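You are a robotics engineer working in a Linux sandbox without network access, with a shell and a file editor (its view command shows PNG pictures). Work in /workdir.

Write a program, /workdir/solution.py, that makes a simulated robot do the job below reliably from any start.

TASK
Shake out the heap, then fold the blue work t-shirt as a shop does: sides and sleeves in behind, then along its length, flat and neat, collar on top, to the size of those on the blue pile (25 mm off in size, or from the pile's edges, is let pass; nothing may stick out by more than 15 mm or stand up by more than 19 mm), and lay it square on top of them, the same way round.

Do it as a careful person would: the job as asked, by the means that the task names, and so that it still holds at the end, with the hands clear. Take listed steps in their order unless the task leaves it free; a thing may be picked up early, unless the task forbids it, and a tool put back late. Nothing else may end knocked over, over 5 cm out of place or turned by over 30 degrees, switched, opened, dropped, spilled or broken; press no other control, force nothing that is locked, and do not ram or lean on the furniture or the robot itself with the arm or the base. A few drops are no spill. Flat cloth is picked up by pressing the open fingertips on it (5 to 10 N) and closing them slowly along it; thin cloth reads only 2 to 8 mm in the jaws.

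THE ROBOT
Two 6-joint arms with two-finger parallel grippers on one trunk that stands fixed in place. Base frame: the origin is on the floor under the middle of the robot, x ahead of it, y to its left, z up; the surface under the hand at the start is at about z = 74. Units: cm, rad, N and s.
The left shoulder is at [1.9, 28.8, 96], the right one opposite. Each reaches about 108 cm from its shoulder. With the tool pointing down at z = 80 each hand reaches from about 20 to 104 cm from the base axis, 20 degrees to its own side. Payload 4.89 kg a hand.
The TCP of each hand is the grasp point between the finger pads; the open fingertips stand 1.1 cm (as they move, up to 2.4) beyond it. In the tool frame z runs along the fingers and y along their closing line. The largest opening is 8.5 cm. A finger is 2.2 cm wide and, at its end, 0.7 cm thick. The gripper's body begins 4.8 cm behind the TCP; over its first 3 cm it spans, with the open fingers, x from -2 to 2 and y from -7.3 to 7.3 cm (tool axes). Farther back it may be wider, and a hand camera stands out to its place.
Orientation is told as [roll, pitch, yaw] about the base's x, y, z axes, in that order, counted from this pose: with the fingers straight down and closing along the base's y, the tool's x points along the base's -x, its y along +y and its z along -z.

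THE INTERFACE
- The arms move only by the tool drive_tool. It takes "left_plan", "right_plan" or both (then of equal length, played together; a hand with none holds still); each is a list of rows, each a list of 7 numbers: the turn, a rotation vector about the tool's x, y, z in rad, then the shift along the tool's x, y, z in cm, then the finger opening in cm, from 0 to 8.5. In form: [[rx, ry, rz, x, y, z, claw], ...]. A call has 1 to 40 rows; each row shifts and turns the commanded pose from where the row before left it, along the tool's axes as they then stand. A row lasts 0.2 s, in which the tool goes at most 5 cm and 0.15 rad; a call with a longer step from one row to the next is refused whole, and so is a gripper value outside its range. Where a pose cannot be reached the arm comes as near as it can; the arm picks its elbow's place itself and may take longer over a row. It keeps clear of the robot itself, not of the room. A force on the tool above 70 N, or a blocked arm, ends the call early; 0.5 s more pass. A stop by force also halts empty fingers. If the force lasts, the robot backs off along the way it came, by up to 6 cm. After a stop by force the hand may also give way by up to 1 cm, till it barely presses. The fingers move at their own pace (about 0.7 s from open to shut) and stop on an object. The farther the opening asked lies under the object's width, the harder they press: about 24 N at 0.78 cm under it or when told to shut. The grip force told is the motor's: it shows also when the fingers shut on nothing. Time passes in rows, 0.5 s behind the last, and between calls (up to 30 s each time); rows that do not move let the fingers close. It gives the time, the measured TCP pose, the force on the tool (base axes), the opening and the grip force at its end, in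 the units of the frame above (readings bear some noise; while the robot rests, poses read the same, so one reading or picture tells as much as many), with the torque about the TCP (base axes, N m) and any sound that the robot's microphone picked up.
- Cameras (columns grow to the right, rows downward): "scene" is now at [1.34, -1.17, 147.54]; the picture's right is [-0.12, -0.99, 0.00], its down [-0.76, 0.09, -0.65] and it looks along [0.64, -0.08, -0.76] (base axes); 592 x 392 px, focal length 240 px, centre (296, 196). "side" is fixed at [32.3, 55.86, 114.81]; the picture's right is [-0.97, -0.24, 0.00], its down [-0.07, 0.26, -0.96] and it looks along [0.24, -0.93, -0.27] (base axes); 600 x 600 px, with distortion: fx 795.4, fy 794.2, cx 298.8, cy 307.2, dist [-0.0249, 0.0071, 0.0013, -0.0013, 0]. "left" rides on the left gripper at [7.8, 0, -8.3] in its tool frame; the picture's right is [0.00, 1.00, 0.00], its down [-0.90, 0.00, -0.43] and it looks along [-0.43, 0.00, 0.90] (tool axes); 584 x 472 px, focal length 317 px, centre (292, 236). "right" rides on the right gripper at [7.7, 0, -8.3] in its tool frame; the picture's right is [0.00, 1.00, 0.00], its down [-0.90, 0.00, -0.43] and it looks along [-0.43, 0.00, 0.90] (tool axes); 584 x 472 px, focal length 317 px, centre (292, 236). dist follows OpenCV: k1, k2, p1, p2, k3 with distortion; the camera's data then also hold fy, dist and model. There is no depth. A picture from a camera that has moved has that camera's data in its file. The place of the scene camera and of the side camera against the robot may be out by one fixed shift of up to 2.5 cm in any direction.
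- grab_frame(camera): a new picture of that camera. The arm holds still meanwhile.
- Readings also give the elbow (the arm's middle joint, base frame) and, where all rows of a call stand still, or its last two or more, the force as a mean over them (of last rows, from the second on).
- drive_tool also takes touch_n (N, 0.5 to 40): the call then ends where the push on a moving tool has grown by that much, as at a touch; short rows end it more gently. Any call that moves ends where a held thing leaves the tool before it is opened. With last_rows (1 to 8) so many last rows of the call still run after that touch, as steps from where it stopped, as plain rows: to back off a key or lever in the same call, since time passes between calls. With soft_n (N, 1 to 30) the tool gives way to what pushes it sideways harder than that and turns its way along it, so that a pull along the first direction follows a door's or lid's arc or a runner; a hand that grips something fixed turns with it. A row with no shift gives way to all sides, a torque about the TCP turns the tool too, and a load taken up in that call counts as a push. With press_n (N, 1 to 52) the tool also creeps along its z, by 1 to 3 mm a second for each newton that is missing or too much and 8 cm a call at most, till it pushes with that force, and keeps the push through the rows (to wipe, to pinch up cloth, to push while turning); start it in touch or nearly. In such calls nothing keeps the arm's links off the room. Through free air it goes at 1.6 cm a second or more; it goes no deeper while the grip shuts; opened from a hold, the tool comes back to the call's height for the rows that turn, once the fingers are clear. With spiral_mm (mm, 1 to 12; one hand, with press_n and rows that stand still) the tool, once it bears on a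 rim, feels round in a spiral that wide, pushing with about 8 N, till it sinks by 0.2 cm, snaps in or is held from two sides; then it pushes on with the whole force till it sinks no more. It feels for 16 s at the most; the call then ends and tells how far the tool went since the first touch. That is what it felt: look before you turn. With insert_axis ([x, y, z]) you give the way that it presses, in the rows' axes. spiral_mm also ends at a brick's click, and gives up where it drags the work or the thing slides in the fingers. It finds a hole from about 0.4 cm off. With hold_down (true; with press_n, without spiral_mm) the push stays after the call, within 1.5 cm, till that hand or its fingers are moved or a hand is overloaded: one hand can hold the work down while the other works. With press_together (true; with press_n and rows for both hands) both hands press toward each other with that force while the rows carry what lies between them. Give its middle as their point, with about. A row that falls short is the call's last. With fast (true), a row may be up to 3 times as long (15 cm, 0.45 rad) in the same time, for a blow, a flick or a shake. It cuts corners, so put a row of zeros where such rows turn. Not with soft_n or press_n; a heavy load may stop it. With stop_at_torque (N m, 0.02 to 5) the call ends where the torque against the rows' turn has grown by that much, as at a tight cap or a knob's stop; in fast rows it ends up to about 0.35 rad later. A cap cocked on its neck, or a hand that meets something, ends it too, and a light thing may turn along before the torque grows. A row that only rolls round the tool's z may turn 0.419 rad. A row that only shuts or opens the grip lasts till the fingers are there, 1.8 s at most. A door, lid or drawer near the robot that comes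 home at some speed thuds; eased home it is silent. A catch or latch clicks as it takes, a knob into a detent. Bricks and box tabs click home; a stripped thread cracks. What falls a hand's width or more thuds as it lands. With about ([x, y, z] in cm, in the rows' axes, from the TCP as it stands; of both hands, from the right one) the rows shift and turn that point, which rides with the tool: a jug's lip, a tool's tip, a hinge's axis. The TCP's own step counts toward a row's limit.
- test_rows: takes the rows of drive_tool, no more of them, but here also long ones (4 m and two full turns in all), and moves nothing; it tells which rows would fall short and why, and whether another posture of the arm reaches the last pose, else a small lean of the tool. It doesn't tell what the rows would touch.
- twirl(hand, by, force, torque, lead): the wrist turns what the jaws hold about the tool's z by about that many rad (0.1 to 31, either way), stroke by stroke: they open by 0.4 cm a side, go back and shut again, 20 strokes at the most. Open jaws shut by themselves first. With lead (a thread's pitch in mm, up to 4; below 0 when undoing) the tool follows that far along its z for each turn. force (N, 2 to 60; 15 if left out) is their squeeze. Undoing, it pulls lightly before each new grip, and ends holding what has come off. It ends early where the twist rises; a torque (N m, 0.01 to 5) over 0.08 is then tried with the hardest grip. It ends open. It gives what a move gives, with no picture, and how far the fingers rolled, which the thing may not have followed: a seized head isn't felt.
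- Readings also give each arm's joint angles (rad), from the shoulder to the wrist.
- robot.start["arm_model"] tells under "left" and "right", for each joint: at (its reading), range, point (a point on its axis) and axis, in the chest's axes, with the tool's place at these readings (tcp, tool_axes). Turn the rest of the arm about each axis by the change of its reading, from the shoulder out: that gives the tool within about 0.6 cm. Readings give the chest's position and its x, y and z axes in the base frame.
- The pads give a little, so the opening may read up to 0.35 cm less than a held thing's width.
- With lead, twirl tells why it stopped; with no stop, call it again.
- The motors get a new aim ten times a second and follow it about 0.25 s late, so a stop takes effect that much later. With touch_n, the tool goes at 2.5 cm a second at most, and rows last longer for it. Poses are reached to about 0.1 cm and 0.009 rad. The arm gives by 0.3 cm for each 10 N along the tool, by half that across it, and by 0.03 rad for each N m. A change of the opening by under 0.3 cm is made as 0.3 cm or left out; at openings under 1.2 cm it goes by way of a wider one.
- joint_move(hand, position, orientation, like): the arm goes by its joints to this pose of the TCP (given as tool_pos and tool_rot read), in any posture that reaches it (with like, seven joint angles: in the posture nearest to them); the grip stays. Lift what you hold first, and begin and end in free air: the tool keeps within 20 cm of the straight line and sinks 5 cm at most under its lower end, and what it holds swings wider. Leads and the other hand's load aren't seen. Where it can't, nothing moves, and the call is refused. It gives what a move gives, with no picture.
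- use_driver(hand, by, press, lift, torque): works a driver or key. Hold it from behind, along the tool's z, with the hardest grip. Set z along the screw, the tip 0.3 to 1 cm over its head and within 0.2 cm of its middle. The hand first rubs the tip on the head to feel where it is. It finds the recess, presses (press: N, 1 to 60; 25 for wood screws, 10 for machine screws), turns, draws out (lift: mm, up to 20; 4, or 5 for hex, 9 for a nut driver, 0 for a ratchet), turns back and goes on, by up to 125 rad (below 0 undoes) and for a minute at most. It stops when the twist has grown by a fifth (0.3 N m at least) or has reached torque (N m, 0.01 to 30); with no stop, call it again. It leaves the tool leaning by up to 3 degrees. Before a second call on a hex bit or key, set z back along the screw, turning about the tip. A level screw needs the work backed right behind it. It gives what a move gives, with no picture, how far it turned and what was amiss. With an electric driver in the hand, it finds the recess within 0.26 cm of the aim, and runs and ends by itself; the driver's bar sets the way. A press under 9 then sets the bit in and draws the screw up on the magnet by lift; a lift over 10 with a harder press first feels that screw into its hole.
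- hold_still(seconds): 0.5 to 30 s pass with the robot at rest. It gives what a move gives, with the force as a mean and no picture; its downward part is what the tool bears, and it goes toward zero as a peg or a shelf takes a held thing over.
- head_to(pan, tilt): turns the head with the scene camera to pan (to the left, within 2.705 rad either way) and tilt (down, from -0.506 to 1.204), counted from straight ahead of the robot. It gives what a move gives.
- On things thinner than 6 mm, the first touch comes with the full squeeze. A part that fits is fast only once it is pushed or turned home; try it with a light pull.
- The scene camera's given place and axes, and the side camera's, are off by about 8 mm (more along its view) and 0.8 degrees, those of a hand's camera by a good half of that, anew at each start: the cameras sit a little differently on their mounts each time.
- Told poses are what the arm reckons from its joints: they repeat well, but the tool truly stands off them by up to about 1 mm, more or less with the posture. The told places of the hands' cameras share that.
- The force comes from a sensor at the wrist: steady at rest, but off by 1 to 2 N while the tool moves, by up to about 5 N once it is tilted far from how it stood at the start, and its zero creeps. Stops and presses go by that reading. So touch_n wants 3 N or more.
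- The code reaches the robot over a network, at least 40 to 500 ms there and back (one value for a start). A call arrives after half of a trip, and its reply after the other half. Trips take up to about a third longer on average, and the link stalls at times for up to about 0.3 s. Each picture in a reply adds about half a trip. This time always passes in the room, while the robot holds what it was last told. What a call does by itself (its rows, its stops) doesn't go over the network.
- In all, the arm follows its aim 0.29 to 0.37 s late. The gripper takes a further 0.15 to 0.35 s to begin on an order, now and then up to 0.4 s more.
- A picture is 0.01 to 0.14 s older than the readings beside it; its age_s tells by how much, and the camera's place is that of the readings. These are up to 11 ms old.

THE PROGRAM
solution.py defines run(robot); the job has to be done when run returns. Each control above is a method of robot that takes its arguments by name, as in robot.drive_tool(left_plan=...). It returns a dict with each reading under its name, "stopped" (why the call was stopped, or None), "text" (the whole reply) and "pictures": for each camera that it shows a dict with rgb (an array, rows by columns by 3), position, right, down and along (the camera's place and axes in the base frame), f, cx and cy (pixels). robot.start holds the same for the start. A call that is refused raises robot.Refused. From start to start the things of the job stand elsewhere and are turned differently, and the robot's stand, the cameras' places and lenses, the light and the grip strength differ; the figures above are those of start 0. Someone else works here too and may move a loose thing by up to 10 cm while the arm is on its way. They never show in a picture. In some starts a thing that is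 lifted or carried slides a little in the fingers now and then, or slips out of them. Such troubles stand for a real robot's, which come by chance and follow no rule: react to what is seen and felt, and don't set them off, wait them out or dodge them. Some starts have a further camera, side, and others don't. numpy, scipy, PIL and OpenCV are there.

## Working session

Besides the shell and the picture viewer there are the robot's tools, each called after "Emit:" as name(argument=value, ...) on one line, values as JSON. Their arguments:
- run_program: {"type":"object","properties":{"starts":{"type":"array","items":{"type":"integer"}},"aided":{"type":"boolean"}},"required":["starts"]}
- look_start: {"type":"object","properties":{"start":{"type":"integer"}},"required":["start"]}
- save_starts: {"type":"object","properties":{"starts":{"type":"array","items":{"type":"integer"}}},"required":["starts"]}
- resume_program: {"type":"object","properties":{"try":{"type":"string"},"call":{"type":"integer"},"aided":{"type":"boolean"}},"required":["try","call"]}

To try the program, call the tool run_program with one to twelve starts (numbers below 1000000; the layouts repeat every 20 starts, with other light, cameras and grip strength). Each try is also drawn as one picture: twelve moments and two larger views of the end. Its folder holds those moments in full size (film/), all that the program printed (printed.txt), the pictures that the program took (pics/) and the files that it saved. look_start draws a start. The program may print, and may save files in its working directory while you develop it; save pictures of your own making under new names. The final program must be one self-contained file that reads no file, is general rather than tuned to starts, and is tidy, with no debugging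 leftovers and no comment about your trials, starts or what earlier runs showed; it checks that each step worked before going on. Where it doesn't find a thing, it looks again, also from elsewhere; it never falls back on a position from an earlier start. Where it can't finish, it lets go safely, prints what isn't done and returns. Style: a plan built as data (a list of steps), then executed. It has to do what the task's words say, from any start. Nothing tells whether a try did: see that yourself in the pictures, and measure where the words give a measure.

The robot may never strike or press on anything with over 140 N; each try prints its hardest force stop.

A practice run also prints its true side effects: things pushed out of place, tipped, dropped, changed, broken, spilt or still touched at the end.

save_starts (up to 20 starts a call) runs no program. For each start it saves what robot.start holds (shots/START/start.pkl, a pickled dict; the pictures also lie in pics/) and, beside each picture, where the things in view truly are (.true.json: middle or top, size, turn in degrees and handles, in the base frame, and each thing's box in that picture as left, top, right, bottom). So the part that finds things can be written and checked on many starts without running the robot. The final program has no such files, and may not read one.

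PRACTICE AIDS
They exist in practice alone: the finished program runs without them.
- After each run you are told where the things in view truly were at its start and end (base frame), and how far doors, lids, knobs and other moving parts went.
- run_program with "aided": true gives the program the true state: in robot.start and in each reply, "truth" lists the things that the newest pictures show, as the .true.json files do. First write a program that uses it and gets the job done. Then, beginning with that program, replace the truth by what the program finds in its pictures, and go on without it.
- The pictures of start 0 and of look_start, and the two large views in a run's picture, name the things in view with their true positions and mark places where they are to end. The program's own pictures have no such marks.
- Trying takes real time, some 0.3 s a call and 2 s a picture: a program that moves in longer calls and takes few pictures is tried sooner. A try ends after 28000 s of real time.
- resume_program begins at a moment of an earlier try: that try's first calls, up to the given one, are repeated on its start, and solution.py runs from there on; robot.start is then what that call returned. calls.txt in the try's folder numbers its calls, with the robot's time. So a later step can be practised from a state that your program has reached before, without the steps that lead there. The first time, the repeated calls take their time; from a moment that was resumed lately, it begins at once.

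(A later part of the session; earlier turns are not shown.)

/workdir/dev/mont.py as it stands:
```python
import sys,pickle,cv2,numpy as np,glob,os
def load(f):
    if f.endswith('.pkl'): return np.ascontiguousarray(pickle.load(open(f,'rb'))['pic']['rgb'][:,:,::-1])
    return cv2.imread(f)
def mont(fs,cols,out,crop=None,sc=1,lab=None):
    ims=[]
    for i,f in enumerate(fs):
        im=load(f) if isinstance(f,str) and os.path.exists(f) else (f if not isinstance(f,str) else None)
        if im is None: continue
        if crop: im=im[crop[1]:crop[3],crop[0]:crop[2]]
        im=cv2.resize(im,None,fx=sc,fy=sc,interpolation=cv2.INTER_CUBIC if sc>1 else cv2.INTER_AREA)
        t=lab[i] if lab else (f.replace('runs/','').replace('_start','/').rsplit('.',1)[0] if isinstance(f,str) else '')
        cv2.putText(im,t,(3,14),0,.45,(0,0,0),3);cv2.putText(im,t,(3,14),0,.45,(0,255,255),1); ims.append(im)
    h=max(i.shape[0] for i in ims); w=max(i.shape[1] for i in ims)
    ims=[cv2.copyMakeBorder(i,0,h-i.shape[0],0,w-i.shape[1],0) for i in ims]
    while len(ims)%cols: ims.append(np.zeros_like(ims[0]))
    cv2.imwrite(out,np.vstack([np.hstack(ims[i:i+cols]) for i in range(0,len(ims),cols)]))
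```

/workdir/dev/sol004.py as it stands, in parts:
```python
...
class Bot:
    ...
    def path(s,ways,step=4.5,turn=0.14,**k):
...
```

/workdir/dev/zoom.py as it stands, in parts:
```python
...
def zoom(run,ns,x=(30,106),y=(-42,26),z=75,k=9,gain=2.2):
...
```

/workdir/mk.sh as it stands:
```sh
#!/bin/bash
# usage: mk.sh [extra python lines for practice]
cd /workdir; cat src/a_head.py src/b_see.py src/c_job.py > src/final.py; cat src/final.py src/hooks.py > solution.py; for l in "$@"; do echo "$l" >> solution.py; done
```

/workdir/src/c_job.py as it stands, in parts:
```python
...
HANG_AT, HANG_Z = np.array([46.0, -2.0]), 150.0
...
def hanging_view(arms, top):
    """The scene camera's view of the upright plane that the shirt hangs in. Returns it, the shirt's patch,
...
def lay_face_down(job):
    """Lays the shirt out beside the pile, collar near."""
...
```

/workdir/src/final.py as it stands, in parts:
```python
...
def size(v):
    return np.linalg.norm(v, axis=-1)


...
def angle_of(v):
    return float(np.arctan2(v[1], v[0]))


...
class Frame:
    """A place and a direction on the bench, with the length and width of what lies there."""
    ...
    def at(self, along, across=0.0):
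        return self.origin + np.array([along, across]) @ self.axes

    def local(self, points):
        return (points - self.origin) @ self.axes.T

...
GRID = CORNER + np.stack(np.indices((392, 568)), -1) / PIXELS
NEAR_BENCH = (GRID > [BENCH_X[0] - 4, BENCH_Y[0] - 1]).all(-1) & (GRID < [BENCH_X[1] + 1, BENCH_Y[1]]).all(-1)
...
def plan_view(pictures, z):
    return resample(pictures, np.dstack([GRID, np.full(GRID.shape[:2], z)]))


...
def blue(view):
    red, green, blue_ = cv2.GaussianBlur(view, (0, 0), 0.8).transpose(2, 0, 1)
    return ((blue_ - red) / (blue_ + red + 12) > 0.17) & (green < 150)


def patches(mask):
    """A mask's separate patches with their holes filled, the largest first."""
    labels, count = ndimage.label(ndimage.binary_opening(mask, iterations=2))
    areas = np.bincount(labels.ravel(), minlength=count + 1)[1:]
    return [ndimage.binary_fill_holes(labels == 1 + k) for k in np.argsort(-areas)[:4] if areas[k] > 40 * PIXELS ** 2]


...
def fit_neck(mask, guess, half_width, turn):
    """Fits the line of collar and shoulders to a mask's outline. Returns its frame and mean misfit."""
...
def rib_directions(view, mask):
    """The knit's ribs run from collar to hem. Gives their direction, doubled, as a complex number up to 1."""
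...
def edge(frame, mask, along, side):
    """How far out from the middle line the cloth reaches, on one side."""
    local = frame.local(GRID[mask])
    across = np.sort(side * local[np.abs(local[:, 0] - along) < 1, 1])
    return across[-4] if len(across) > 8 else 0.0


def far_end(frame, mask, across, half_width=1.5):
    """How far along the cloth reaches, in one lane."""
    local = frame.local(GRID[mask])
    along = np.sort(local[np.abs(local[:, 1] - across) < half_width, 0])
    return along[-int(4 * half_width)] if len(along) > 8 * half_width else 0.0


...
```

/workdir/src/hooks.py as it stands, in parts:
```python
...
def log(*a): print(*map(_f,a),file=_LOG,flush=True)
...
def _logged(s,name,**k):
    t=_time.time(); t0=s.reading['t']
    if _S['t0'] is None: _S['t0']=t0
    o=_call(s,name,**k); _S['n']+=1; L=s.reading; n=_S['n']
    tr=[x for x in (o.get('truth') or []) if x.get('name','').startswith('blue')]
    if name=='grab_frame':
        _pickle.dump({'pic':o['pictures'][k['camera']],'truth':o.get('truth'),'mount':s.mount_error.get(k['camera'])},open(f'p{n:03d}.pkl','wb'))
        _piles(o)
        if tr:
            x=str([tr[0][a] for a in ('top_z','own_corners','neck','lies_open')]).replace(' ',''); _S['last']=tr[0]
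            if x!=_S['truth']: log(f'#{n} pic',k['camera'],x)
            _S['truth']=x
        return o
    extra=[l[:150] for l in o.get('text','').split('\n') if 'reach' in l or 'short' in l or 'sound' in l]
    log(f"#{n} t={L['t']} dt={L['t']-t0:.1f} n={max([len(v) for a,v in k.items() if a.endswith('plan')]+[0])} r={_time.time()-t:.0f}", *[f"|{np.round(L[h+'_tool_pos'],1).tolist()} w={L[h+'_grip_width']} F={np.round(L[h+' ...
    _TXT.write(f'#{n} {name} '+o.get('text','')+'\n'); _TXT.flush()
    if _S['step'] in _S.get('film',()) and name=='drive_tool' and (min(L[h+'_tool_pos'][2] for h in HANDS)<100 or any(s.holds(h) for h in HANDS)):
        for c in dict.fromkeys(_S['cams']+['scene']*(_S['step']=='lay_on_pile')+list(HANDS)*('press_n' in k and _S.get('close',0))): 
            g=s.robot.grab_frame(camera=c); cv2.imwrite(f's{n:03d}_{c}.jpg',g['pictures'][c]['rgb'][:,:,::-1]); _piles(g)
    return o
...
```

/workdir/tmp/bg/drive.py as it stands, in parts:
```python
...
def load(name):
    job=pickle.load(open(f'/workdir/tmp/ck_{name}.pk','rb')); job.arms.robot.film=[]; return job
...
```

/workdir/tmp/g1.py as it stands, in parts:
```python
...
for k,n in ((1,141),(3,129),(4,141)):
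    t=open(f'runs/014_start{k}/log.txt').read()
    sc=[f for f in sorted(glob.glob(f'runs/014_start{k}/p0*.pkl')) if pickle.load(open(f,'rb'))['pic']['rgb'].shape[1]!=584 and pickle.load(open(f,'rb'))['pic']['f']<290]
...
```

View /workdir/tmp/a.png

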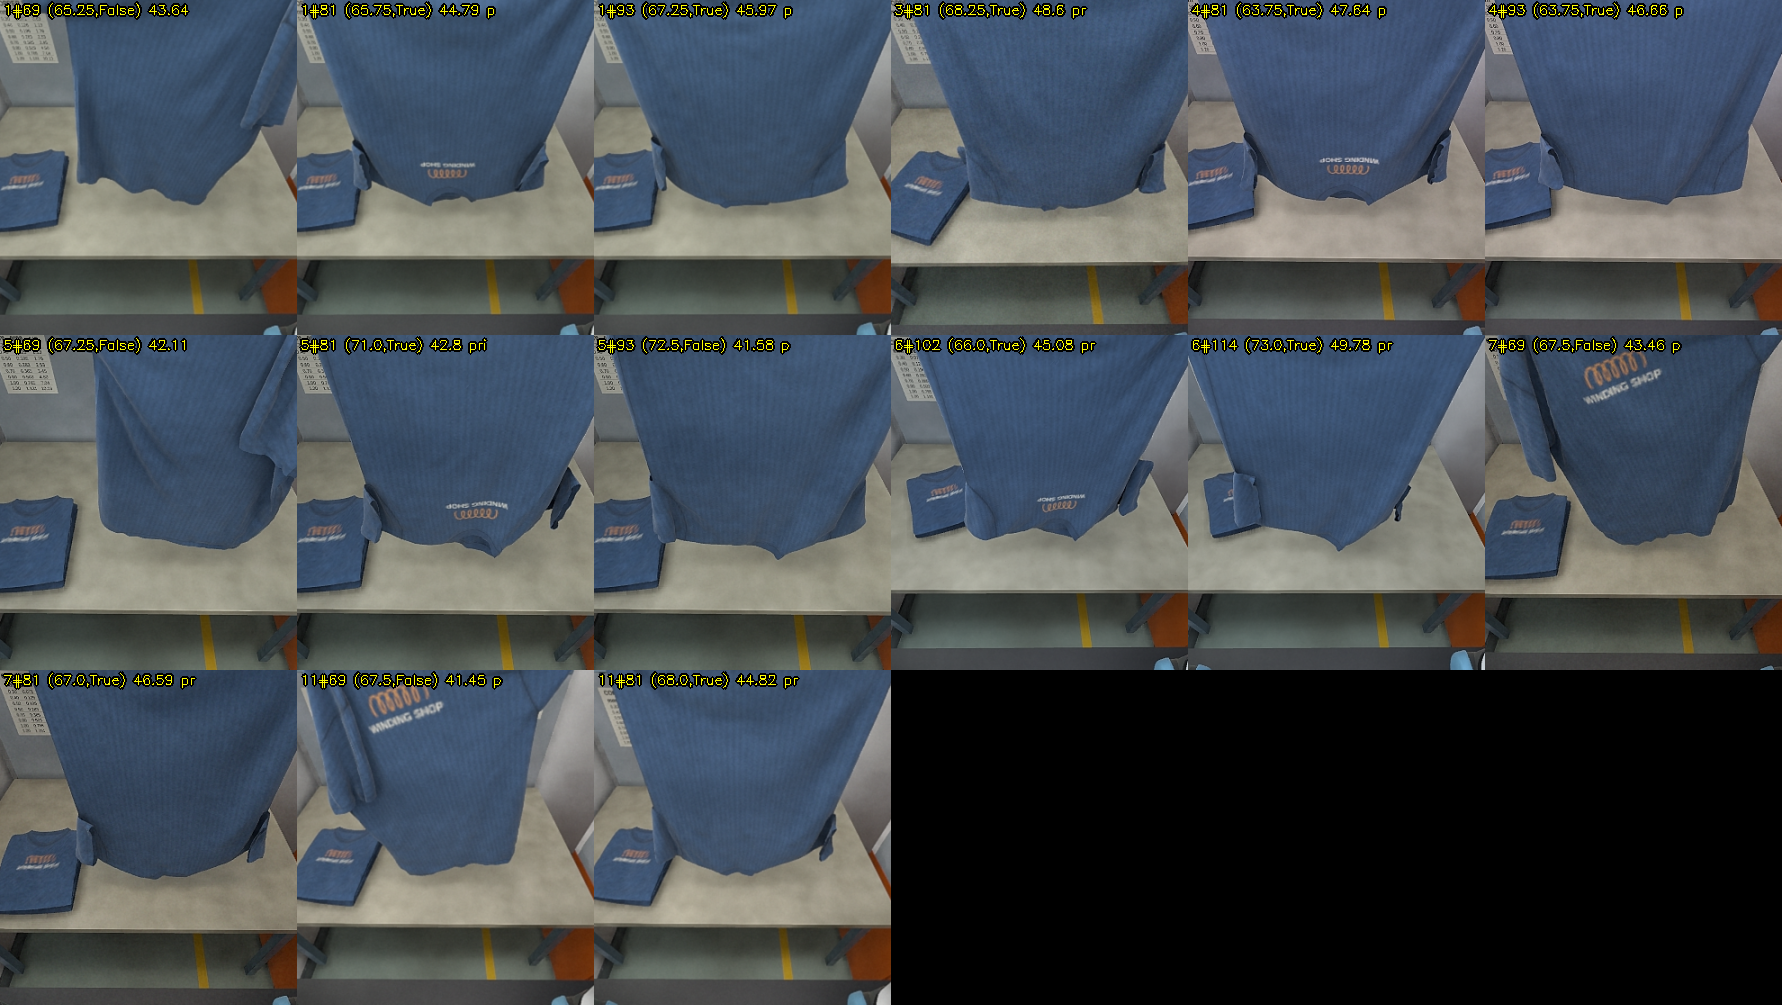

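```bash
cd /workdir; ./mk.sh; python - <<'E'
import sys,glob,re,pickle; sys.path.insert(0,'dev')
from zoom import *
ims=[]
for f in sorted(glob.glob('runs/01[0-4]_start*/v*lay_face_down.pkl'))+sorted(glob.glob('runs/00[5-9]_start*/v*lay_face_down.pkl')):
    d=pickle.load(open(f,'rb')); m=d['mask']
    if m is None or m.shape!=GRID.shape[:2]: continue
    lane=Frame(np.array([99.5,-4.]),.08)
    neck,mis=fit_neck(m,Frame(lane.at(lane.local(GRID[m])[:,0].min()),lane.angle),18,turn=1)
    end=far_end(lane,m,0,6)-6; hem=lane.at(end,(edge(lane,m,end,1)-edge(lane,m,end,-1))/2)
    F=Frame(neck.origin,angle_of(hem-neck.origin),size(hem-neck.origin)+6)
    print(f[5:22],round(mis,2),round(F.length,1),round(np.degrees(F.angle-neck.angle),1),[[round(float(edge(F,m,a,s)),1) for a in (8,13,18,24,32,40,48,56,62)] for s in (1,-1)],[round(float(far_end(F,m,c)),1) for c in (20,10,0,-10,-20)])
    if '014' in f: n=int(f.split('/')[-1][1:4]); ims.append(zoom(f.split('/')[1],(n-2,n),x=(30,108),y=(-44,30),z=75,k=6))
mont(ims,3,'tmp/a.png')
E
```

```text
010_start4/v080_l 0.22 68.9 3.5 [[20.6, 27.8, 29.1, 27.6, 21.1, 18.3, 16.3, 14.3, 12.9], [21.8, 26.9, 25.9, 22.3, 17.7, 16.0, 14.2, 13.1, 12.4]] [37.6, 68.9, 68.1, 68.7, 28.5]
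011_start4/v044_l 0.17 68.3 -0.7 [[23.6, 29.5, 31.6, 26.0, 19.6, 18.4, 17.1, 15.2, 13.9], [22.6, 28.2, 27.5, 25.2, 21.1, 18.7, 16.8, 15.0, 13.6]] [37.6, 67.9, 68.2, 68.9, 39.7]
014_start1/v099_l 0.34 67.6 -0.7 [[24.0, 31.0, 29.8, 27.6, 23.7, 23.7, 23.7, 23.8, 24.1], [22.9, 29.8, 28.1, 25.5, 23.5, 23.7, 23.6, 23.6, 24.2]] [68.7, 67.9, 67.5, 67.2, 68.4]
014_start11/v087_ 0.57 66.3 -1.1 [[23.4, 30.6, 29.3, 26.6, 23.8, 23.7, 23.6, 23.5, 23.4], [24.5, 28.2, 26.9, 25.4, 23.2, 23.4, 23.5, 23.3, 23.6]] [68.2, 67.9, 66.4, 65.9, 65.4]
014_start3/v087_l 0.23 68.7 1.6 [[23.4, 31.9, 33.3, 31.1, 23.8, 23.7, 23.6, 23.6, 23.8], [25.2, 29.0, 27.6, 26.0, 24.1, 24.2, 24.0, 23.8, 23.8]] [69.1, 68.8, 68.7, 68.6, 68.7]
014_start4/v099_l 0.17 68.8 0.8 [[23.3, 28.4, 26.7, 25.1, 23.5, 23.5, 23.7, 24.0, 23.7], [23.3, 29.1, 27.7, 25.5, 23.1, 23.4, 23.6, 23.7, 23.8]] [68.3, 68.8, 68.7, 68.6, 68.9]
014_start6/v120_l 0.77 64.6 16.4 [[12.5, 19.1, 19.6, 16.3, 22.7, 20.0, 24.1, 34.7, 36.6], [26.7, 27.6, 28.0, 28.1, 30.1, 31.7, 33.3, 34.5, 20.6]] [61.8, 65.8, 65.7, 63.6, 61.2]
014_start7/v087_l 0.53 67.8 -1.3 [[24.3, 30.3, 29.6, 27.2, 23.5, 23.4, 23.4, 23.3, 23.2], [23.6, 29.0, 27.5, 25.8, 23.0, 23.2, 23.1, 23.3, 23.3]] [67.9, 67.9, 67.5, 67.3, 67.3]
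```

View /workdir/tmp/a.png

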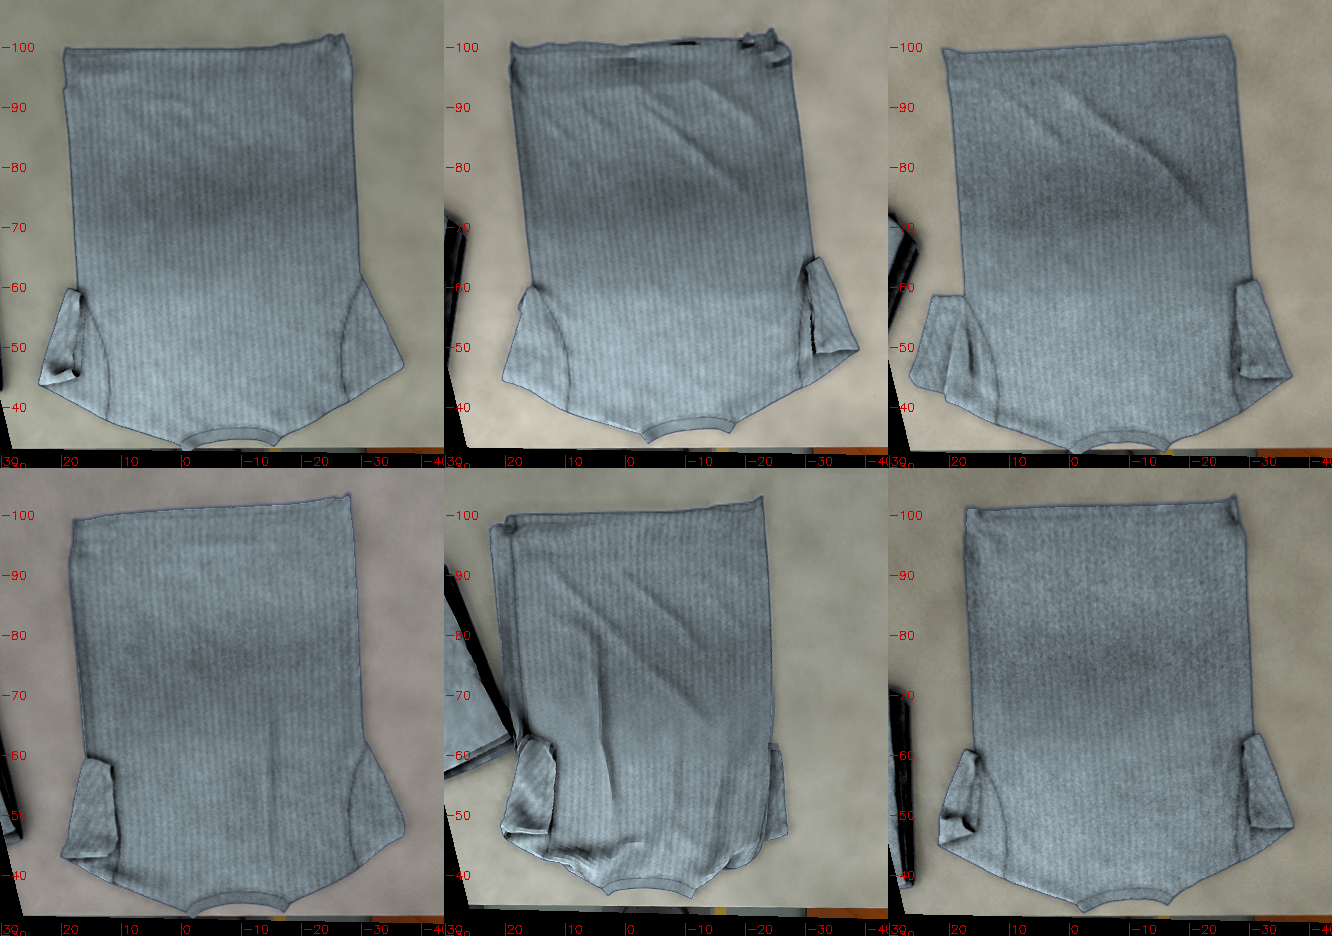

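```bash
cd /workdir; python - <<'E'
import sys,glob,re,pickle; sys.path.insert(0,'dev')
from zoom import *
p=pickle.load(open('runs/014_start4/p093.pkl','rb'))['pic']
F=Frame(np.array([33.9,-8.8]),np.radians(3.4))
for r in ('018','019'):
  for n in (6,7,8,9):
    q=dict(p,rgb=cv2.imread(f'runs/{r}_start4/s{n:03d}_scene.jpg')[:,:,::-1]); v,ok=plan_view([q],74.8); m=patches(blue(v)&ok&NEAR_BENCH&(GRID[...,1]<18))[0]
    print(r,n,[round(float(far_end(F,m,c)),1) for c in (-10,-3,3,10)], round(float(F.local(GRID[m])[:,0].min()),1))
class A:
    def picture(s,c): return s.p
a=A()
for k in (1,3,4,5,6,7,11):
    L=open(f'runs/014_start{k}/log.txt').read().split('\n')
    for i,l in enumerate(L):
        if l.startswith('  hang (') and float(l[8:].split(',')[0])>50:
            n=int(L[i-2].split()[0][1:]); d=pickle.load(open(f'runs/014_start{k}/p{n:03d}.pkl','rb')); a.p=d['pic']
            view,cloth,down,across=hanging_view(a,HANG_Z)
            sh=[np.nanmax(down[cloth & (np.abs(across - lane) < 2)], initial=0) for lane in (-16,0, 16)]
            body = (np.abs(across) < 15) & (down < 48); pr=cloth & ~blue(view) & (np.abs(across) < 12)
            print(k,n,'HEM' if d['truth'][0]['own_corners'][0][2]>140 and d['truth'][0]['own_corners'][1][2]>140 else '   ',l[7:27],sh,round(cloth[body].mean(),2),round(np.angle(rib_directions(view, cloth)[body].mean()),2),pr.sum()/16,round(np.nanmean(down[pr]),1) if pr.any() else '')
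E
```

```text
018 6 [70.1, 69.0, 69.0, 70.1] 1.5
018 7 [53.0, 52.4, 52.1, 52.8] -2.7
018 8 [53.0, 52.4, 52.1, 52.8] 15.4
018 9 [62.1, 60.5, 60.4, 61.6] 27.3
019 6 [70.0, 69.0, 68.9, 70.1] 1.2
019 7 [52.6, 51.9, 52.0, 52.5] -2.7
019 8 [52.6, 52.0, 51.9, 52.5] 17.1
019 9 [65.9, 64.3, 64.4, 65.8] 31.2
1 69     (65.25,False) 43.64  [np.float64(61.5), np.float64(59.25), np.float64(54.0)] 1.0 0.56 0.0 
1 81 HEM (65.75,True) 44.79 p [np.float64(60.0), np.float64(62.0), np.float64(60.0)] 1.0 0.04 79.625 49.4
1 93 HEM (67.25,True) 45.97 p [np.float64(62.5), np.float64(65.25), np.float64(62.75)] 1.0 0.01 0.0 
3 69     (54.25,False) 67.28  [np.float64(53.5), np.float64(53.75), np.float64(53.75)] 1.0 0.02 0.0 
3 81 HEM (68.25,True) 48.6 pr [np.float64(65.25), np.float64(68.25), np.float64(64.5)] 1.0 -0.08 0.0 
4 69     (52.25,False) 73.03  [np.float64(49.5), np.float64(49.5), np.float64(49.75)] 1.0 -0.08 0.0 
4 81 HEM (63.75,True) 47.64 p [np.float64(56.0), np.float64(60.5), np.float64(59.25)] 1.0 0.01 70.375 47.3
4 93 HEM (63.75,True) 46.66 p [np.float64(59.5), np.float64(61.75), np.float64(58.25)] 1.0 -0.0 0.125 52.4
5 69     (67.25,False) 42.11  [np.float64(67.0), np.float64(62.0), np.float64(13.0)] 0.91 0.39 0.0 
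5 81 HEM (71.0,True) 42.8 pri [np.float64(66.5), np.float64(63.0), np.float64(61.75)] 1.0 -0.02 73.0625 50.5
5 93 HEM (72.5,False) 41.58 p [np.float64(67.25), np.float64(65.25), np.float64(64.0)] 1.0 -0.0 0.0 
6 102 HEM (66.0,True) 45.08 pr [np.float64(57.5), np.float64(61.75), np.float64(65.0)] 1.0 0.03 55.625 48.4
6 114 HEM (73.0,True) 49.78 pr [np.float64(51.0), np.float64(73.0), np.float64(61.25)] 1.0 0.23 0.0 
7 69     (67.5,False) 43.46 p [np.float64(62.75), np.float64(67.5), np.float64(55.5)] 0.93 -0.67 0.625 61.6
7 81 HEM (67.0,True) 46.59 pr [np.float64(62.25), np.float64(67.0), np.float64(59.0)] 1.0 -0.06 0.1875 60.6
11 69     (67.5,False) 41.45 p [np.float64(61.25), np.float64(63.75), np.float64(66.5)] 0.96 -0.52 0.0 
11 81 HEM (68.0,True) 44.82 pr [np.float64(57.0), np.float64(68.0), np.float64(63.0)] 1.0 0.02 0.0 
```

```bash
cd /workdir; ls; ls src dev tmp | head -150; wc -l src/*.py; cat mk.sh
```

```text
dev
log.txt
mk.sh
pics
runs
shots
solution.py
src
start0
texts.txt
tmp
dev:
base.py
cloth.py
drive.py
ed.py
expA.py
expB.py
expC.py
fit0.py
hooks.py
kin.py
kmock.py
lib0.py
lib1.py
mock.py
mont.py
see0.py
show.py
sim.py
sol004.py
v.py
var.py
zoom.py

src:
a_head.py
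b_see.py
c_job.py
final.py
hooks.py

tmp:
a.png
a_head_014.py
a_head_015.py
b.png
b14.py
bg
c1.py
c2.py
c_job_014.py
c_job_015.py
c_job_016.py
c_job_017.py
c_job_018.py
ck_flat4.pk
ck_fold_length4.pk
ck_fold_sides4.pk
ck_hang4.pk
ck_laid_a.pk
ck_laid_b.pk
ck_laid_c.pk
ck_lay_face_down4.pk
ck_pack_a.pk
ck_pack_b.pk
ck_pack_c.pk
ck_strip_a.pk
ck_strip_b.pk
ck_strip_c.pk
e1.py
e2.py
e3.py
e4.py
g1.py
geo.py
k1.py
m
m0.png
m1.png
s1.py
s2.py
s3.py
s4.py
s5.py
s6.py
s7.py
s8.py
show.py
sol_keep.py
src_010
t1.png
t1.py
t2.py
t3.py
t4.py
t5.py
t6.py
t7.py
t8.py
t9.py
top.png
  282 src/a_head.py
  182 src/b_see.py
  459 src/c_job.py
  923 src/final.py
  109 src/hooks.py
 1955 total
#!/bin/bash
# usage: mk.sh [extra python lines for practice]
cd /workdir; cat src/a_head.py src/b_see.py src/c_job.py > src/final.py; cat src/final.py src/hooks.py > solution.py; for l in "$@"; do echo "$l" >> solution.py; done
```

```bash
cd /workdir; cat src/a_head.py
```

```text
"""Shakes out a heaped t-shirt, folds it to the size of the pile beside it and lays it on that pile.

Lengths are in cm and angles in rad, in the robot's base frame. On a shirt, "along" counts from the
collar's points toward the hem and "across" from the middle line.
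"""
from dataclasses import dataclass
from itertools import combinations
from typing import Callable

import cv2
import numpy as np
from numpy.lib.stride_tricks import sliding_window_view
from scipy import ndimage, optimize
from scipy.spatial.transform import Rotation

HANDS = ('left', 'right')
SIDE = {'left': 1, 'right': -1}
OTHER = {'left': 'right', 'right': 'left'}
BENCH_Z = 74.0
BENCH_X = (33.0, 108.0)
BENCH_Y = (-54.0, 70.0)
FINGERTIP = 2.4                                 # beyond the TCP, with the jaws shut


class Setback(Exception):
    """A step has not come off; the message says what was seen or felt."""


def expect(condition, otherwise):
    if not condition:
        raise Setback(otherwise)


def size(v):
    return np.linalg.norm(v, axis=-1)


def unit(v):
    return np.asarray(v, float) / max(size(v), 1e-9)


def heading(angle):
    return np.array([np.cos(angle), np.sin(angle)])


def angle_of(v):
    return float(np.arctan2(v[1], v[0]))


def left_of(v):
    return np.array([-v[1], v[0]])


def nearest_angle(angle, middle, period=2 * np.pi):
    """The angle, give or take whole periods, that is nearest to middle."""
    return (angle - middle + period / 2) % period - period / 2 + middle


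@dataclass
class Frame:
    """A place and a direction on the bench, with the length and width of what lies there."""
    origin: np.ndarray
    angle: float
    length: float = 0.0
    width: float = 0.0

    @property
    def axes(self):
        return np.array([heading(self.angle), left_of(heading(self.angle))])

    def at(self, along, across=0.0):
        return self.origin + np.array([along, across]) @ self.axes

    def local(self, points):
        return (points - self.origin) @ self.axes.T

    def covers(self, points, margin=0.0):
        offsets = np.abs(self.local(points) - [self.length / 2, 0])
        return (offsets < np.array([self.length, self.width]) / 2 + margin).all(-1)


# ---------------------------------------------------------------- moving

DOWN = np.diag([-1.0, 1.0, -1.0])


def tool_axes(yaw, lean):
    """Tool axes for fingers turned by yaw, then tipped toward the horizontal vector lean."""
    return (Rotation.from_rotvec([lean[1], -lean[0], 0]) * Rotation.from_rotvec([0, 0, yaw])).as_matrix() @ DOWN


def arm_base(hand):
    return np.array([6.0, 42.0 * SIDE[hand]])


def arm_plane(hand, point, lean=(0, 0)):
    """The direction of the upright plane that an arm bends in, and how far out in it the wrist is."""
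    wrist = np.asarray(point[:2]) - 24.2 * np.sin(size(lean)) * unit(lean) - arm_base(hand)
    aside = np.arcsin(min(13.3 / size(wrist), 1))
    return angle_of(wrist) + SIDE[hand] * aside, size(wrist) * np.cos(aside)


def stretch(hand, point, lean):
    """The distance from shoulder to wrist that a tool pose asks of an arm (81.7 cm is a straight arm)."""
    tilt = size(lean)
    direction, radius = arm_plane(hand, point, lean)
    tipped = np.arctan2(np.sin(tilt) * unit(lean) @ heading(direction), np.cos(tilt))
    return np.hypot(radius - 10 * np.cos(tipped), point[2] - 96 + 24.2 * np.cos(tilt) - 10 * np.sin(tipped))


def lean_for(hand, point, wish=(0, 0)):
    """The lean nearest to wish that has a point in reach and keeps the wrist off the trunk and the walls."""
    out = np.asarray(point[:2]) - arm_base(hand)
    lean = np.array(wish, float)
    lean -= unit(out) * max(lean @ unit(out) - np.arcsin(np.clip((size(out) - 34) / 24.2, 0, 1)), 0)
    aside = point[1] * SIDE[hand] - (49 if hand == 'left' else 38)
    lean[1] = SIDE[hand] * max(lean[1] * SIDE[hand], min(aside / 22, 0.8))
    if stretch(hand, point, lean) <= 78.5:
        return lean
    leans = np.linspace(lean, unit(out) * 1.2, 41)
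    return leans[np.argmin([max(stretch(hand, point, each), 78.5) for each in leans])]


def middle_yaw(hand, point, lean):
    """The yaw at which an arm's last joint is in the middle of its range."""
    tipped = Rotation.from_rotvec([lean[1], -lean[0], 0])
    normal = np.r_[left_of(heading(arm_plane(hand, point, lean)[0])), 0]
    return angle_of(np.cross(tipped.inv().apply(normal), [0, 0, 1]))


def within_reach(hand, point):
    """The point, drawn toward the arm's base as far as it must be."""
    out = np.r_[unit(np.asarray(point[:2]) - arm_base(hand)), 0]
    for _ in range(3):
        point = point - out * max(stretch(hand, point, lean_for(hand, point)) - 80.8, 0)
    return point


def room_for(points):
    """How much room is left with each hand at its point on the bench; below 0 if they cannot both get there."""
    lines = [np.linspace(arm_base(h), points[h], 25) for h in HANDS]
    apart = size(lines[0][:, None] - lines[1][None]).min()
    return min(apart - 15, *(107 - size(points[h] - arm_base(h)) for h in HANDS))


def to(point=None, yaw=None, lean=None, claw=None, by=None):
    """One hand's aim. What is left out stays; at a new point the tool stands upright if it can."""
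    return dict(point=point, yaw=yaw, lean=lean, claw=claw, by=by)


def to_tips(lean):
    """The way from the TCP to the shut fingertips."""
    return FINGERTIP * tool_axes(0, lean)[:, 2]


def tips_at(point, z, lean=(0, 0), **aim):
    """The aim that puts the shut fingertips at a point."""
    return to(np.r_[point, z] - to_tips(lean), lean=lean, **aim)


def parked(hand):
    return to([38, 46 if hand == 'left' else -38, 132], 0, claw=4)


def each(hands=HANDS, **aim):
    return {h: to(**aim) for h in hands}


class Arms:
    """Turns lists of waypoints into drive_tool rows. A waypoint is a dict: hand -> to(...), and
    optionally 'step' (cm a row) and 'rows' (at least so many)."""

    def __init__(self, robot):
        self.robot, self.reading = robot, robot.start
        self.claw = {h: 0.0 if self.width(h) < 1.2 else min(self.width(h), 8.5) for h in HANDS}
        self.yaw = {h: 0.0 for h in HANDS}
        self.half_turn = {h: 0.0 for h in HANDS}
        self.mount_error = {h: np.zeros(6) for h in HANDS}

    def call(self, control, **arguments):
        reply = getattr(self.robot, control)(**arguments)
        if 'left_tool_pos' in reply:
            self.reading = reply
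        return reply

    def picture(self, camera):
        return self.call('grab_frame', camera=camera)['pictures'][camera]

    def place(self, hand):
        return np.array(self.reading[hand + '_tool_pos'], float)

    def axes(self, hand):
        return Rotation.from_euler('xyz', self.reading[hand + '_tool_rot']).as_matrix() @ DOWN

    def tip(self, hand):
        return self.place(hand) + FINGERTIP * self.axes(hand)[:, 2]

    def width(self, hand):
        return self.reading[hand + '_grip_width']

    def holds(self, hand):
        return self.claw[hand] == 0 and self.width(hand) > 0.12

    def span(self):
        return size(self.place('left') - self.place('right'))

    def state(self, hand):
        """x, y, z, yaw, lean x, lean y, claw."""
        axes = self.axes(hand)
        lean = unit(axes[:2, 2]) * np.arccos(np.clip(-axes[2, 2], -1, 1))
        upright = Rotation.from_rotvec([-lean[1], lean[0], 0]).as_matrix() @ axes
        return np.r_[self.place(hand), nearest_angle(angle_of(-upright[:2, 0]), self.yaw[hand]), lean, self.claw[hand]]

    def abreast(self, middle, z, span, angle=0.0, spin=np.pi / 2, inward=0.0, **way):
        """A waypoint for both hands, side by side across angle, with the fingers tipped inward. What they
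        pinch trails behind them at spin 0, hangs at a quarter turn and lies ahead of them at a half turn."""
        line = Frame(np.asarray(middle, float), angle)
        return {**way, **{h: tips_at(line.at(0, SIDE[h] * span / 2), z - FINGERTIP, -SIDE[h] * inward * line.axes[1],
                                     yaw=angle - SIDE[h] * spin + self.half_turn[h]) for h in HANDS}}

    @staticmethod
    def _aim(hand, state, aim):
        state = state.copy()
        if aim['point'] is not None:
            state[:3], state[4:6] = aim['point'], 0
        if aim['by'] is not None:
            state[:3] += aim['by']
        for key, where in (('yaw', 3), ('lean', slice(4, 6)), ('claw', 6)):
            if aim[key] is not None:
                state[where] = aim[key]
        if aim['point'] is not None or (aim['by'] is not None and size(aim['by']) > 1):
            wish, tips = state[4:6].copy(), state[:3] + to_tips(state[4:6])
            for _ in range(3):                  # a lean that has to change turns about the fingertips
                state[:3] = within_reach(hand, tips - to_tips(state[4:6]))
                state[4:6] = lean_for(hand, state[:3], wish)
            middle = middle_yaw(hand, state[:3], state[4:6])
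            state[3] = np.clip(state[3], middle - 2.95, middle + 2.95)
        return state

    def _rows(self, hand, track):
        point, axes, rows = self.place(hand), self.axes(hand), []
        for state in track:
            new = tool_axes(state[3], state[4:6])
            row = np.r_[Rotation.from_matrix(axes.T @ new).as_rotvec(), axes.T @ (state[:3] - point), state[6]]
            rows.append(row.tolist())
            point, axes = state[:3], new
        self.yaw[hand], self.claw[hand] = track[-1][3], float(track[-1][6])
        return rows

    def withdrawn(self):
        """Waypoints that draw both hands out from under the shelf and park them."""
        return [{h: to(by=[min(68 - self.place(h)[0], 0), 0, 2]) for h in HANDS}, {h: parked(h) for h in HANDS}]

    def move(self, waypoints, ease=1, **options):
        """Plays the waypoints, in fast rows unless options are given. Each change of speed is spread over
        ease rows, so that what hangs does not swing. Returns whether a touch ended it."""
        step, turn = (4.0, 0.12) if options else (11.0, 0.33)
        hands = [h for h in HANDS if any(h in way for way in waypoints)]
        now = {h: self.state(h) for h in hands}
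        track = {h: [now[h]] * (ease - 1) for h in hands}
        for way in waypoints:
            aim = {h: self._aim(h, now[h], way.get(h, to())) for h in hands}
            changes = np.array([aim[h] - now[h] for h in hands])
            count = max(way.get('rows', 1), *size(changes[:, :3]) / way.get('step', step), *size(changes[:, 3:6]) / turn)
            for h in hands:
                states = np.linspace(now[h], aim[h], int(np.ceil(count - 1e-6)) + 1)[1:]
                states[:, 6] = aim[h][6]
                track[h] += list(states)
            now = aim
        track = {h: sliding_window_view(track[h] + [now[h]] * (ease - 1), ease, axis=0).mean(-1) for h in hands}
        for first in range(0, len(track[hands[0]]), 40):
            part = {h: track[h][first:first + 40] for h in hands}
            plans = {h + '_plan': self._rows(h, part[h]) for h in hands}
            stopped = self.call('drive_tool', **plans, **(options or dict(fast=True)))['stopped']
            if stopped and 'touch_n' in options:
                return True
            expect(not stopped, stopped)
            for h in hands:
                expect(options or size(self.place(h) - part[h][-1][:3]) < 4, f'the {h} hand fell short of its aim')
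        return False
```

```bash
cd /workdir; cat src/b_see.py
```

```text
# ---------------------------------------------------------------- seeing

PIXELS = 4.0                                    # of the plan view, per cm
CORNER = np.array([16.0, -64.0])                # base x, y of the plan view's first pixel
GRID = CORNER + np.stack(np.indices((392, 568)), -1) / PIXELS
NEAR_BENCH = (GRID > [BENCH_X[0] - 4, BENCH_Y[0] - 1]).all(-1) & (GRID < [BENCH_X[1] + 1, BENCH_Y[1]]).all(-1)
RIB_PITCH = 1.24
NECKLINE = np.array([(2.4, 0), (2.0, 4.0), (0.2, 7.9), (1.8, 9.7), (6.8, 21.0)])    # along, across


def project(picture, points):
    """The columns and rows at which a picture shows points in space."""
    rays = points - picture['position']
    scale = picture['f'] / np.maximum(rays @ picture['along'], 1e-3)
    return np.array([picture['cx'] + scale * (rays @ picture['right']), picture['cy'] + scale * (rays @ picture['down'])])


def resample(pictures, points):
    """What the pictures show at a grid of points in space, blended, and where any of them shows it."""
    total, weights = np.zeros(points.shape), np.zeros(points.shape[:2])
    for picture in pictures:
        u, v = project(picture, points)
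        rgb = np.ascontiguousarray(picture['rgb'])
        margin = np.min([u, rgb.shape[1] - 1 - u, v, picture.get('last_row', rgb.shape[0] - 1) - v], 0)
        weight = np.clip(margin / 25, 0, 1) ** 2
        total += weight[..., None] * cv2.remap(rgb, u.astype('f'), v.astype('f'), cv2.INTER_LINEAR)
        weights += weight
    return (total / np.maximum(weights, 1e-9)[..., None]).astype('f'), weights > 0


def plan_view(pictures, z):
    return resample(pictures, np.dstack([GRID, np.full(GRID.shape[:2], z)]))


def remounted(picture, error):
    """The picture with its camera shifted and turned along its own right, down and along axes."""
    axes = np.array([picture['right'], picture['down'], picture['along']]).T
    right, down, along = (axes @ Rotation.from_rotvec(error[3:6]).as_matrix()).T
    return {**picture, 'position': picture['position'] + axes @ error[:3], 'right': right, 'down': down, 'along': along}


def camera_aim(camera_point, tilt, yaw=0.0):
    """The aim that puts a hand's camera at a point, looking down and by tilt ahead."""
    lean = heading(yaw) * (tilt - 0.444)
    return to(np.asarray(camera_point) - tool_axes(yaw, lean) @ [7.8, 0, -8.3], yaw, lean, 8.5)


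def hand_picture(arms, hand):
    """A hand camera's picture, marked to be used only above the fingertips."""
    picture = remounted(arms.picture(hand), arms.mount_error[hand])
    picture['last_row'] = picture['cy'] + 0.12 * picture['f']
    return picture


def look_down(arms, over, tilts=(0.19, 0.72)):
    """Pictures from the left hand's camera, high over a point, with the right hand out of the way."""
    pictures = []
    for tilt in tilts:
        arms.move([dict(left=camera_aim([*over, 126], tilt), right=parked('right'))])
        pictures.append(hand_picture(arms, 'left'))
    return pictures


def blue(view):
    red, green, blue_ = cv2.GaussianBlur(view, (0, 0), 0.8).transpose(2, 0, 1)
    return ((blue_ - red) / (blue_ + red + 12) > 0.17) & (green < 150)


def patches(mask):
    """A mask's separate patches with their holes filled, the largest first."""
    labels, count = ndimage.label(ndimage.binary_opening(mask, iterations=2))
    areas = np.bincount(labels.ravel(), minlength=count + 1)[1:]
    return [ndimage.binary_fill_holes(labels == 1 + k) for k in np.argsort(-areas)[:4] if areas[k] > 40 * PIXELS ** 2]


def depth_in(mask):
    """How many pixels inside a mask's outline each pixel lies; below 0 outside."""
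    return ndimage.distance_transform_edt(mask) - ndimage.distance_transform_edt(~mask)


def area(mask):
    return mask.sum() / PIXELS ** 2


def polygon(mask, tolerance):
    """The corners of a mask's outline, counter-clockwise."""
    contours, _ = cv2.findContours(mask.astype('u1'), cv2.RETR_EXTERNAL, cv2.CHAIN_APPROX_NONE)
    corners = CORNER + cv2.approxPolyDP(max(contours, key=len), tolerance * PIXELS, True)[:, 0, ::-1] / PIXELS
    return corners if cv2.contourArea(corners.astype('f'), True) > 0 else corners[::-1]


def box_round(mask, angle=0.0, trim=0.6):
    """The snuggest rectangle round a mask, but for stray bits, lying roughly along angle."""
    points, boxes = GRID[mask][::3], []
    for turn in angle + np.radians(np.arange(-40, 40, 0.5)):
        box = Frame(np.zeros(2), turn)
        low, high = np.percentile(box.local(points), [trim, 100 - trim], axis=0)
        length, width = (high - low) / (1 - trim / 50)
        boxes.append(Frame(box.at(*(low + high) / 2 - [length / 2, 0]), turn, length, width))
    return min(boxes, key=lambda box: box.length * box.width)


def fit_neck(mask, guess, half_width, turn):
    """Fits the line of collar and shoulders to a mask's outline. Returns its frame and mean misfit."""
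    across = np.arange(-half_width, half_width + 0.1, 0.5)
    line = np.c_[np.interp(np.abs(across), NECKLINE[:, 1], NECKLINE[:, 0]), across]
    inside = depth_in(mask) / PIXELS

    def frame(shift):
        return Frame(guess.at(*shift[:2]), guess.angle + turn * shift[2])

    def misfit(shift):
        neck = frame(shift)
        return ndimage.map_coordinates(inside, ((neck.origin + line @ neck.axes - CORNER) * PIXELS).T, order=1)

    fits = [optimize.least_squares(misfit, [0, shift, 0], loss='soft_l1', f_scale=0.4, diff_step=1e-3, max_nfev=25)
            for shift in (-6, -3, 0.1, 3, 6)]
    best = min(fits, key=lambda fit: fit.cost)
    return frame(best.x), np.abs(best.fun).mean()


def rib_directions(view, mask):
    """The knit's ribs run from collar to hem. Gives their direction, doubled, as a complex number up to 1."""
    def smooth(image, cm):
        return cv2.GaussianBlur(image.astype('f'), (0, 0), cm * PIXELS)

    inner = ndimage.binary_erosion(mask & blue(view), iterations=2)
    grey = np.log(view.sum(2) + 30)
    grey = np.clip(grey - smooth(grey * inner, 0.6) / (smooth(inner, 0.6) + 1e-3), -0.03, 0.03) * inner
    places, total, weights = np.stack(np.indices(mask.shape), -1) / PIXELS, 0, 1e-30
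    for angle in np.radians(np.arange(0, 180, 10)):
        phase = (places @ left_of(heading(angle))).astype('f') * (2 * np.pi / RIB_PITCH)
        weight = (smooth(grey * np.cos(phase), 1.5) ** 2 + smooth(grey * np.sin(phase), 1.5) ** 2).astype(float) ** 2
        total, weights = total + weight * np.exp(2j * angle), weights + weight
    return total / weights * inner


def bite_at(mask, corner, depth=1.4):
    """Where to pinch a corner of the cloth."""
    cloth = GRID[mask]
    near = cloth[size(cloth - corner) < size(cloth - corner).min() + 6]
    close = near[size(near - corner) < size(near - corner).min() + 2.5]
    tip = close[np.argmax(close @ (corner - near.mean(0)))]
    return tip + depth * unit(near[size(near - tip) < 4].mean(0) - tip)


def corner_pairs(view, mask, just_held):
    """Pairs of outline corners, best first, by how likely they are the hem's ends or the two sleeves:
    sharp corners on a line across the ribs, best of all with a straight edge of the hem's length between."""
    cloth, ribs = GRID[mask], rib_directions(view, mask)[mask]
    corners = polygon(mask, 1.3)
    sharpness = [1 - (size(cloth - corner) < 6).sum() / (np.pi * (6 * PIXELS) ** 2 / 2) for corner in corners]
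    pairs = []
    for i, j in combinations([k for k, sharp in enumerate(sharpness) if sharp > 0.22], 2):
        ends = corners[[i, j]]
        length = size(ends[1] - ends[0])
        chord = Frame(ends[0], angle_of(ends[1] - ends[0]), length, 12)
        band = chord.covers(cloth)
        if length < 30 or band.sum() < 3 * length * PIXELS ** 2:
            continue
        crossing = -(ribs[band] * np.exp(-2j * chord.angle)).real.sum() / max(np.count_nonzero(ribs[band]), 1)
        bulge = min(np.abs(chord.local(part)[:, 1]).max() for part in (corners[i:j + 1], np.r_[corners[j:], corners[:i + 1]]))
        hem = (crossing > 0.35) * np.clip(2 - bulge / 3, 0, 1) * np.clip(1.3 - abs(length - 47) / 12, 0, 1)
        again = just_held is not None and size(ends[:, None] - just_held[None]).min(1).max() < 12
        pairs.append((crossing + hem + min(sharpness[i], 0.5) + min(sharpness[j], 0.5) + length / 200 - 1.5 * again, ends))
    return sorted(pairs, key=lambda pair: -pair[0])


def edge(frame, mask, along, side):
    """How far out from the middle line the cloth reaches, on one side."""
    local = frame.local(GRID[mask])
    across = np.sort(side * local[np.abs(local[:, 0] - along) < 1, 1])
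    return across[-4] if len(across) > 8 else 0.0


def far_end(frame, mask, across, half_width=1.5):
    """How far along the cloth reaches, in one lane."""
    local = frame.local(GRID[mask])
    along = np.sort(local[np.abs(local[:, 1] - across) < half_width, 0])
    return along[-int(4 * half_width)] if len(along) > 8 * half_width else 0.0
```

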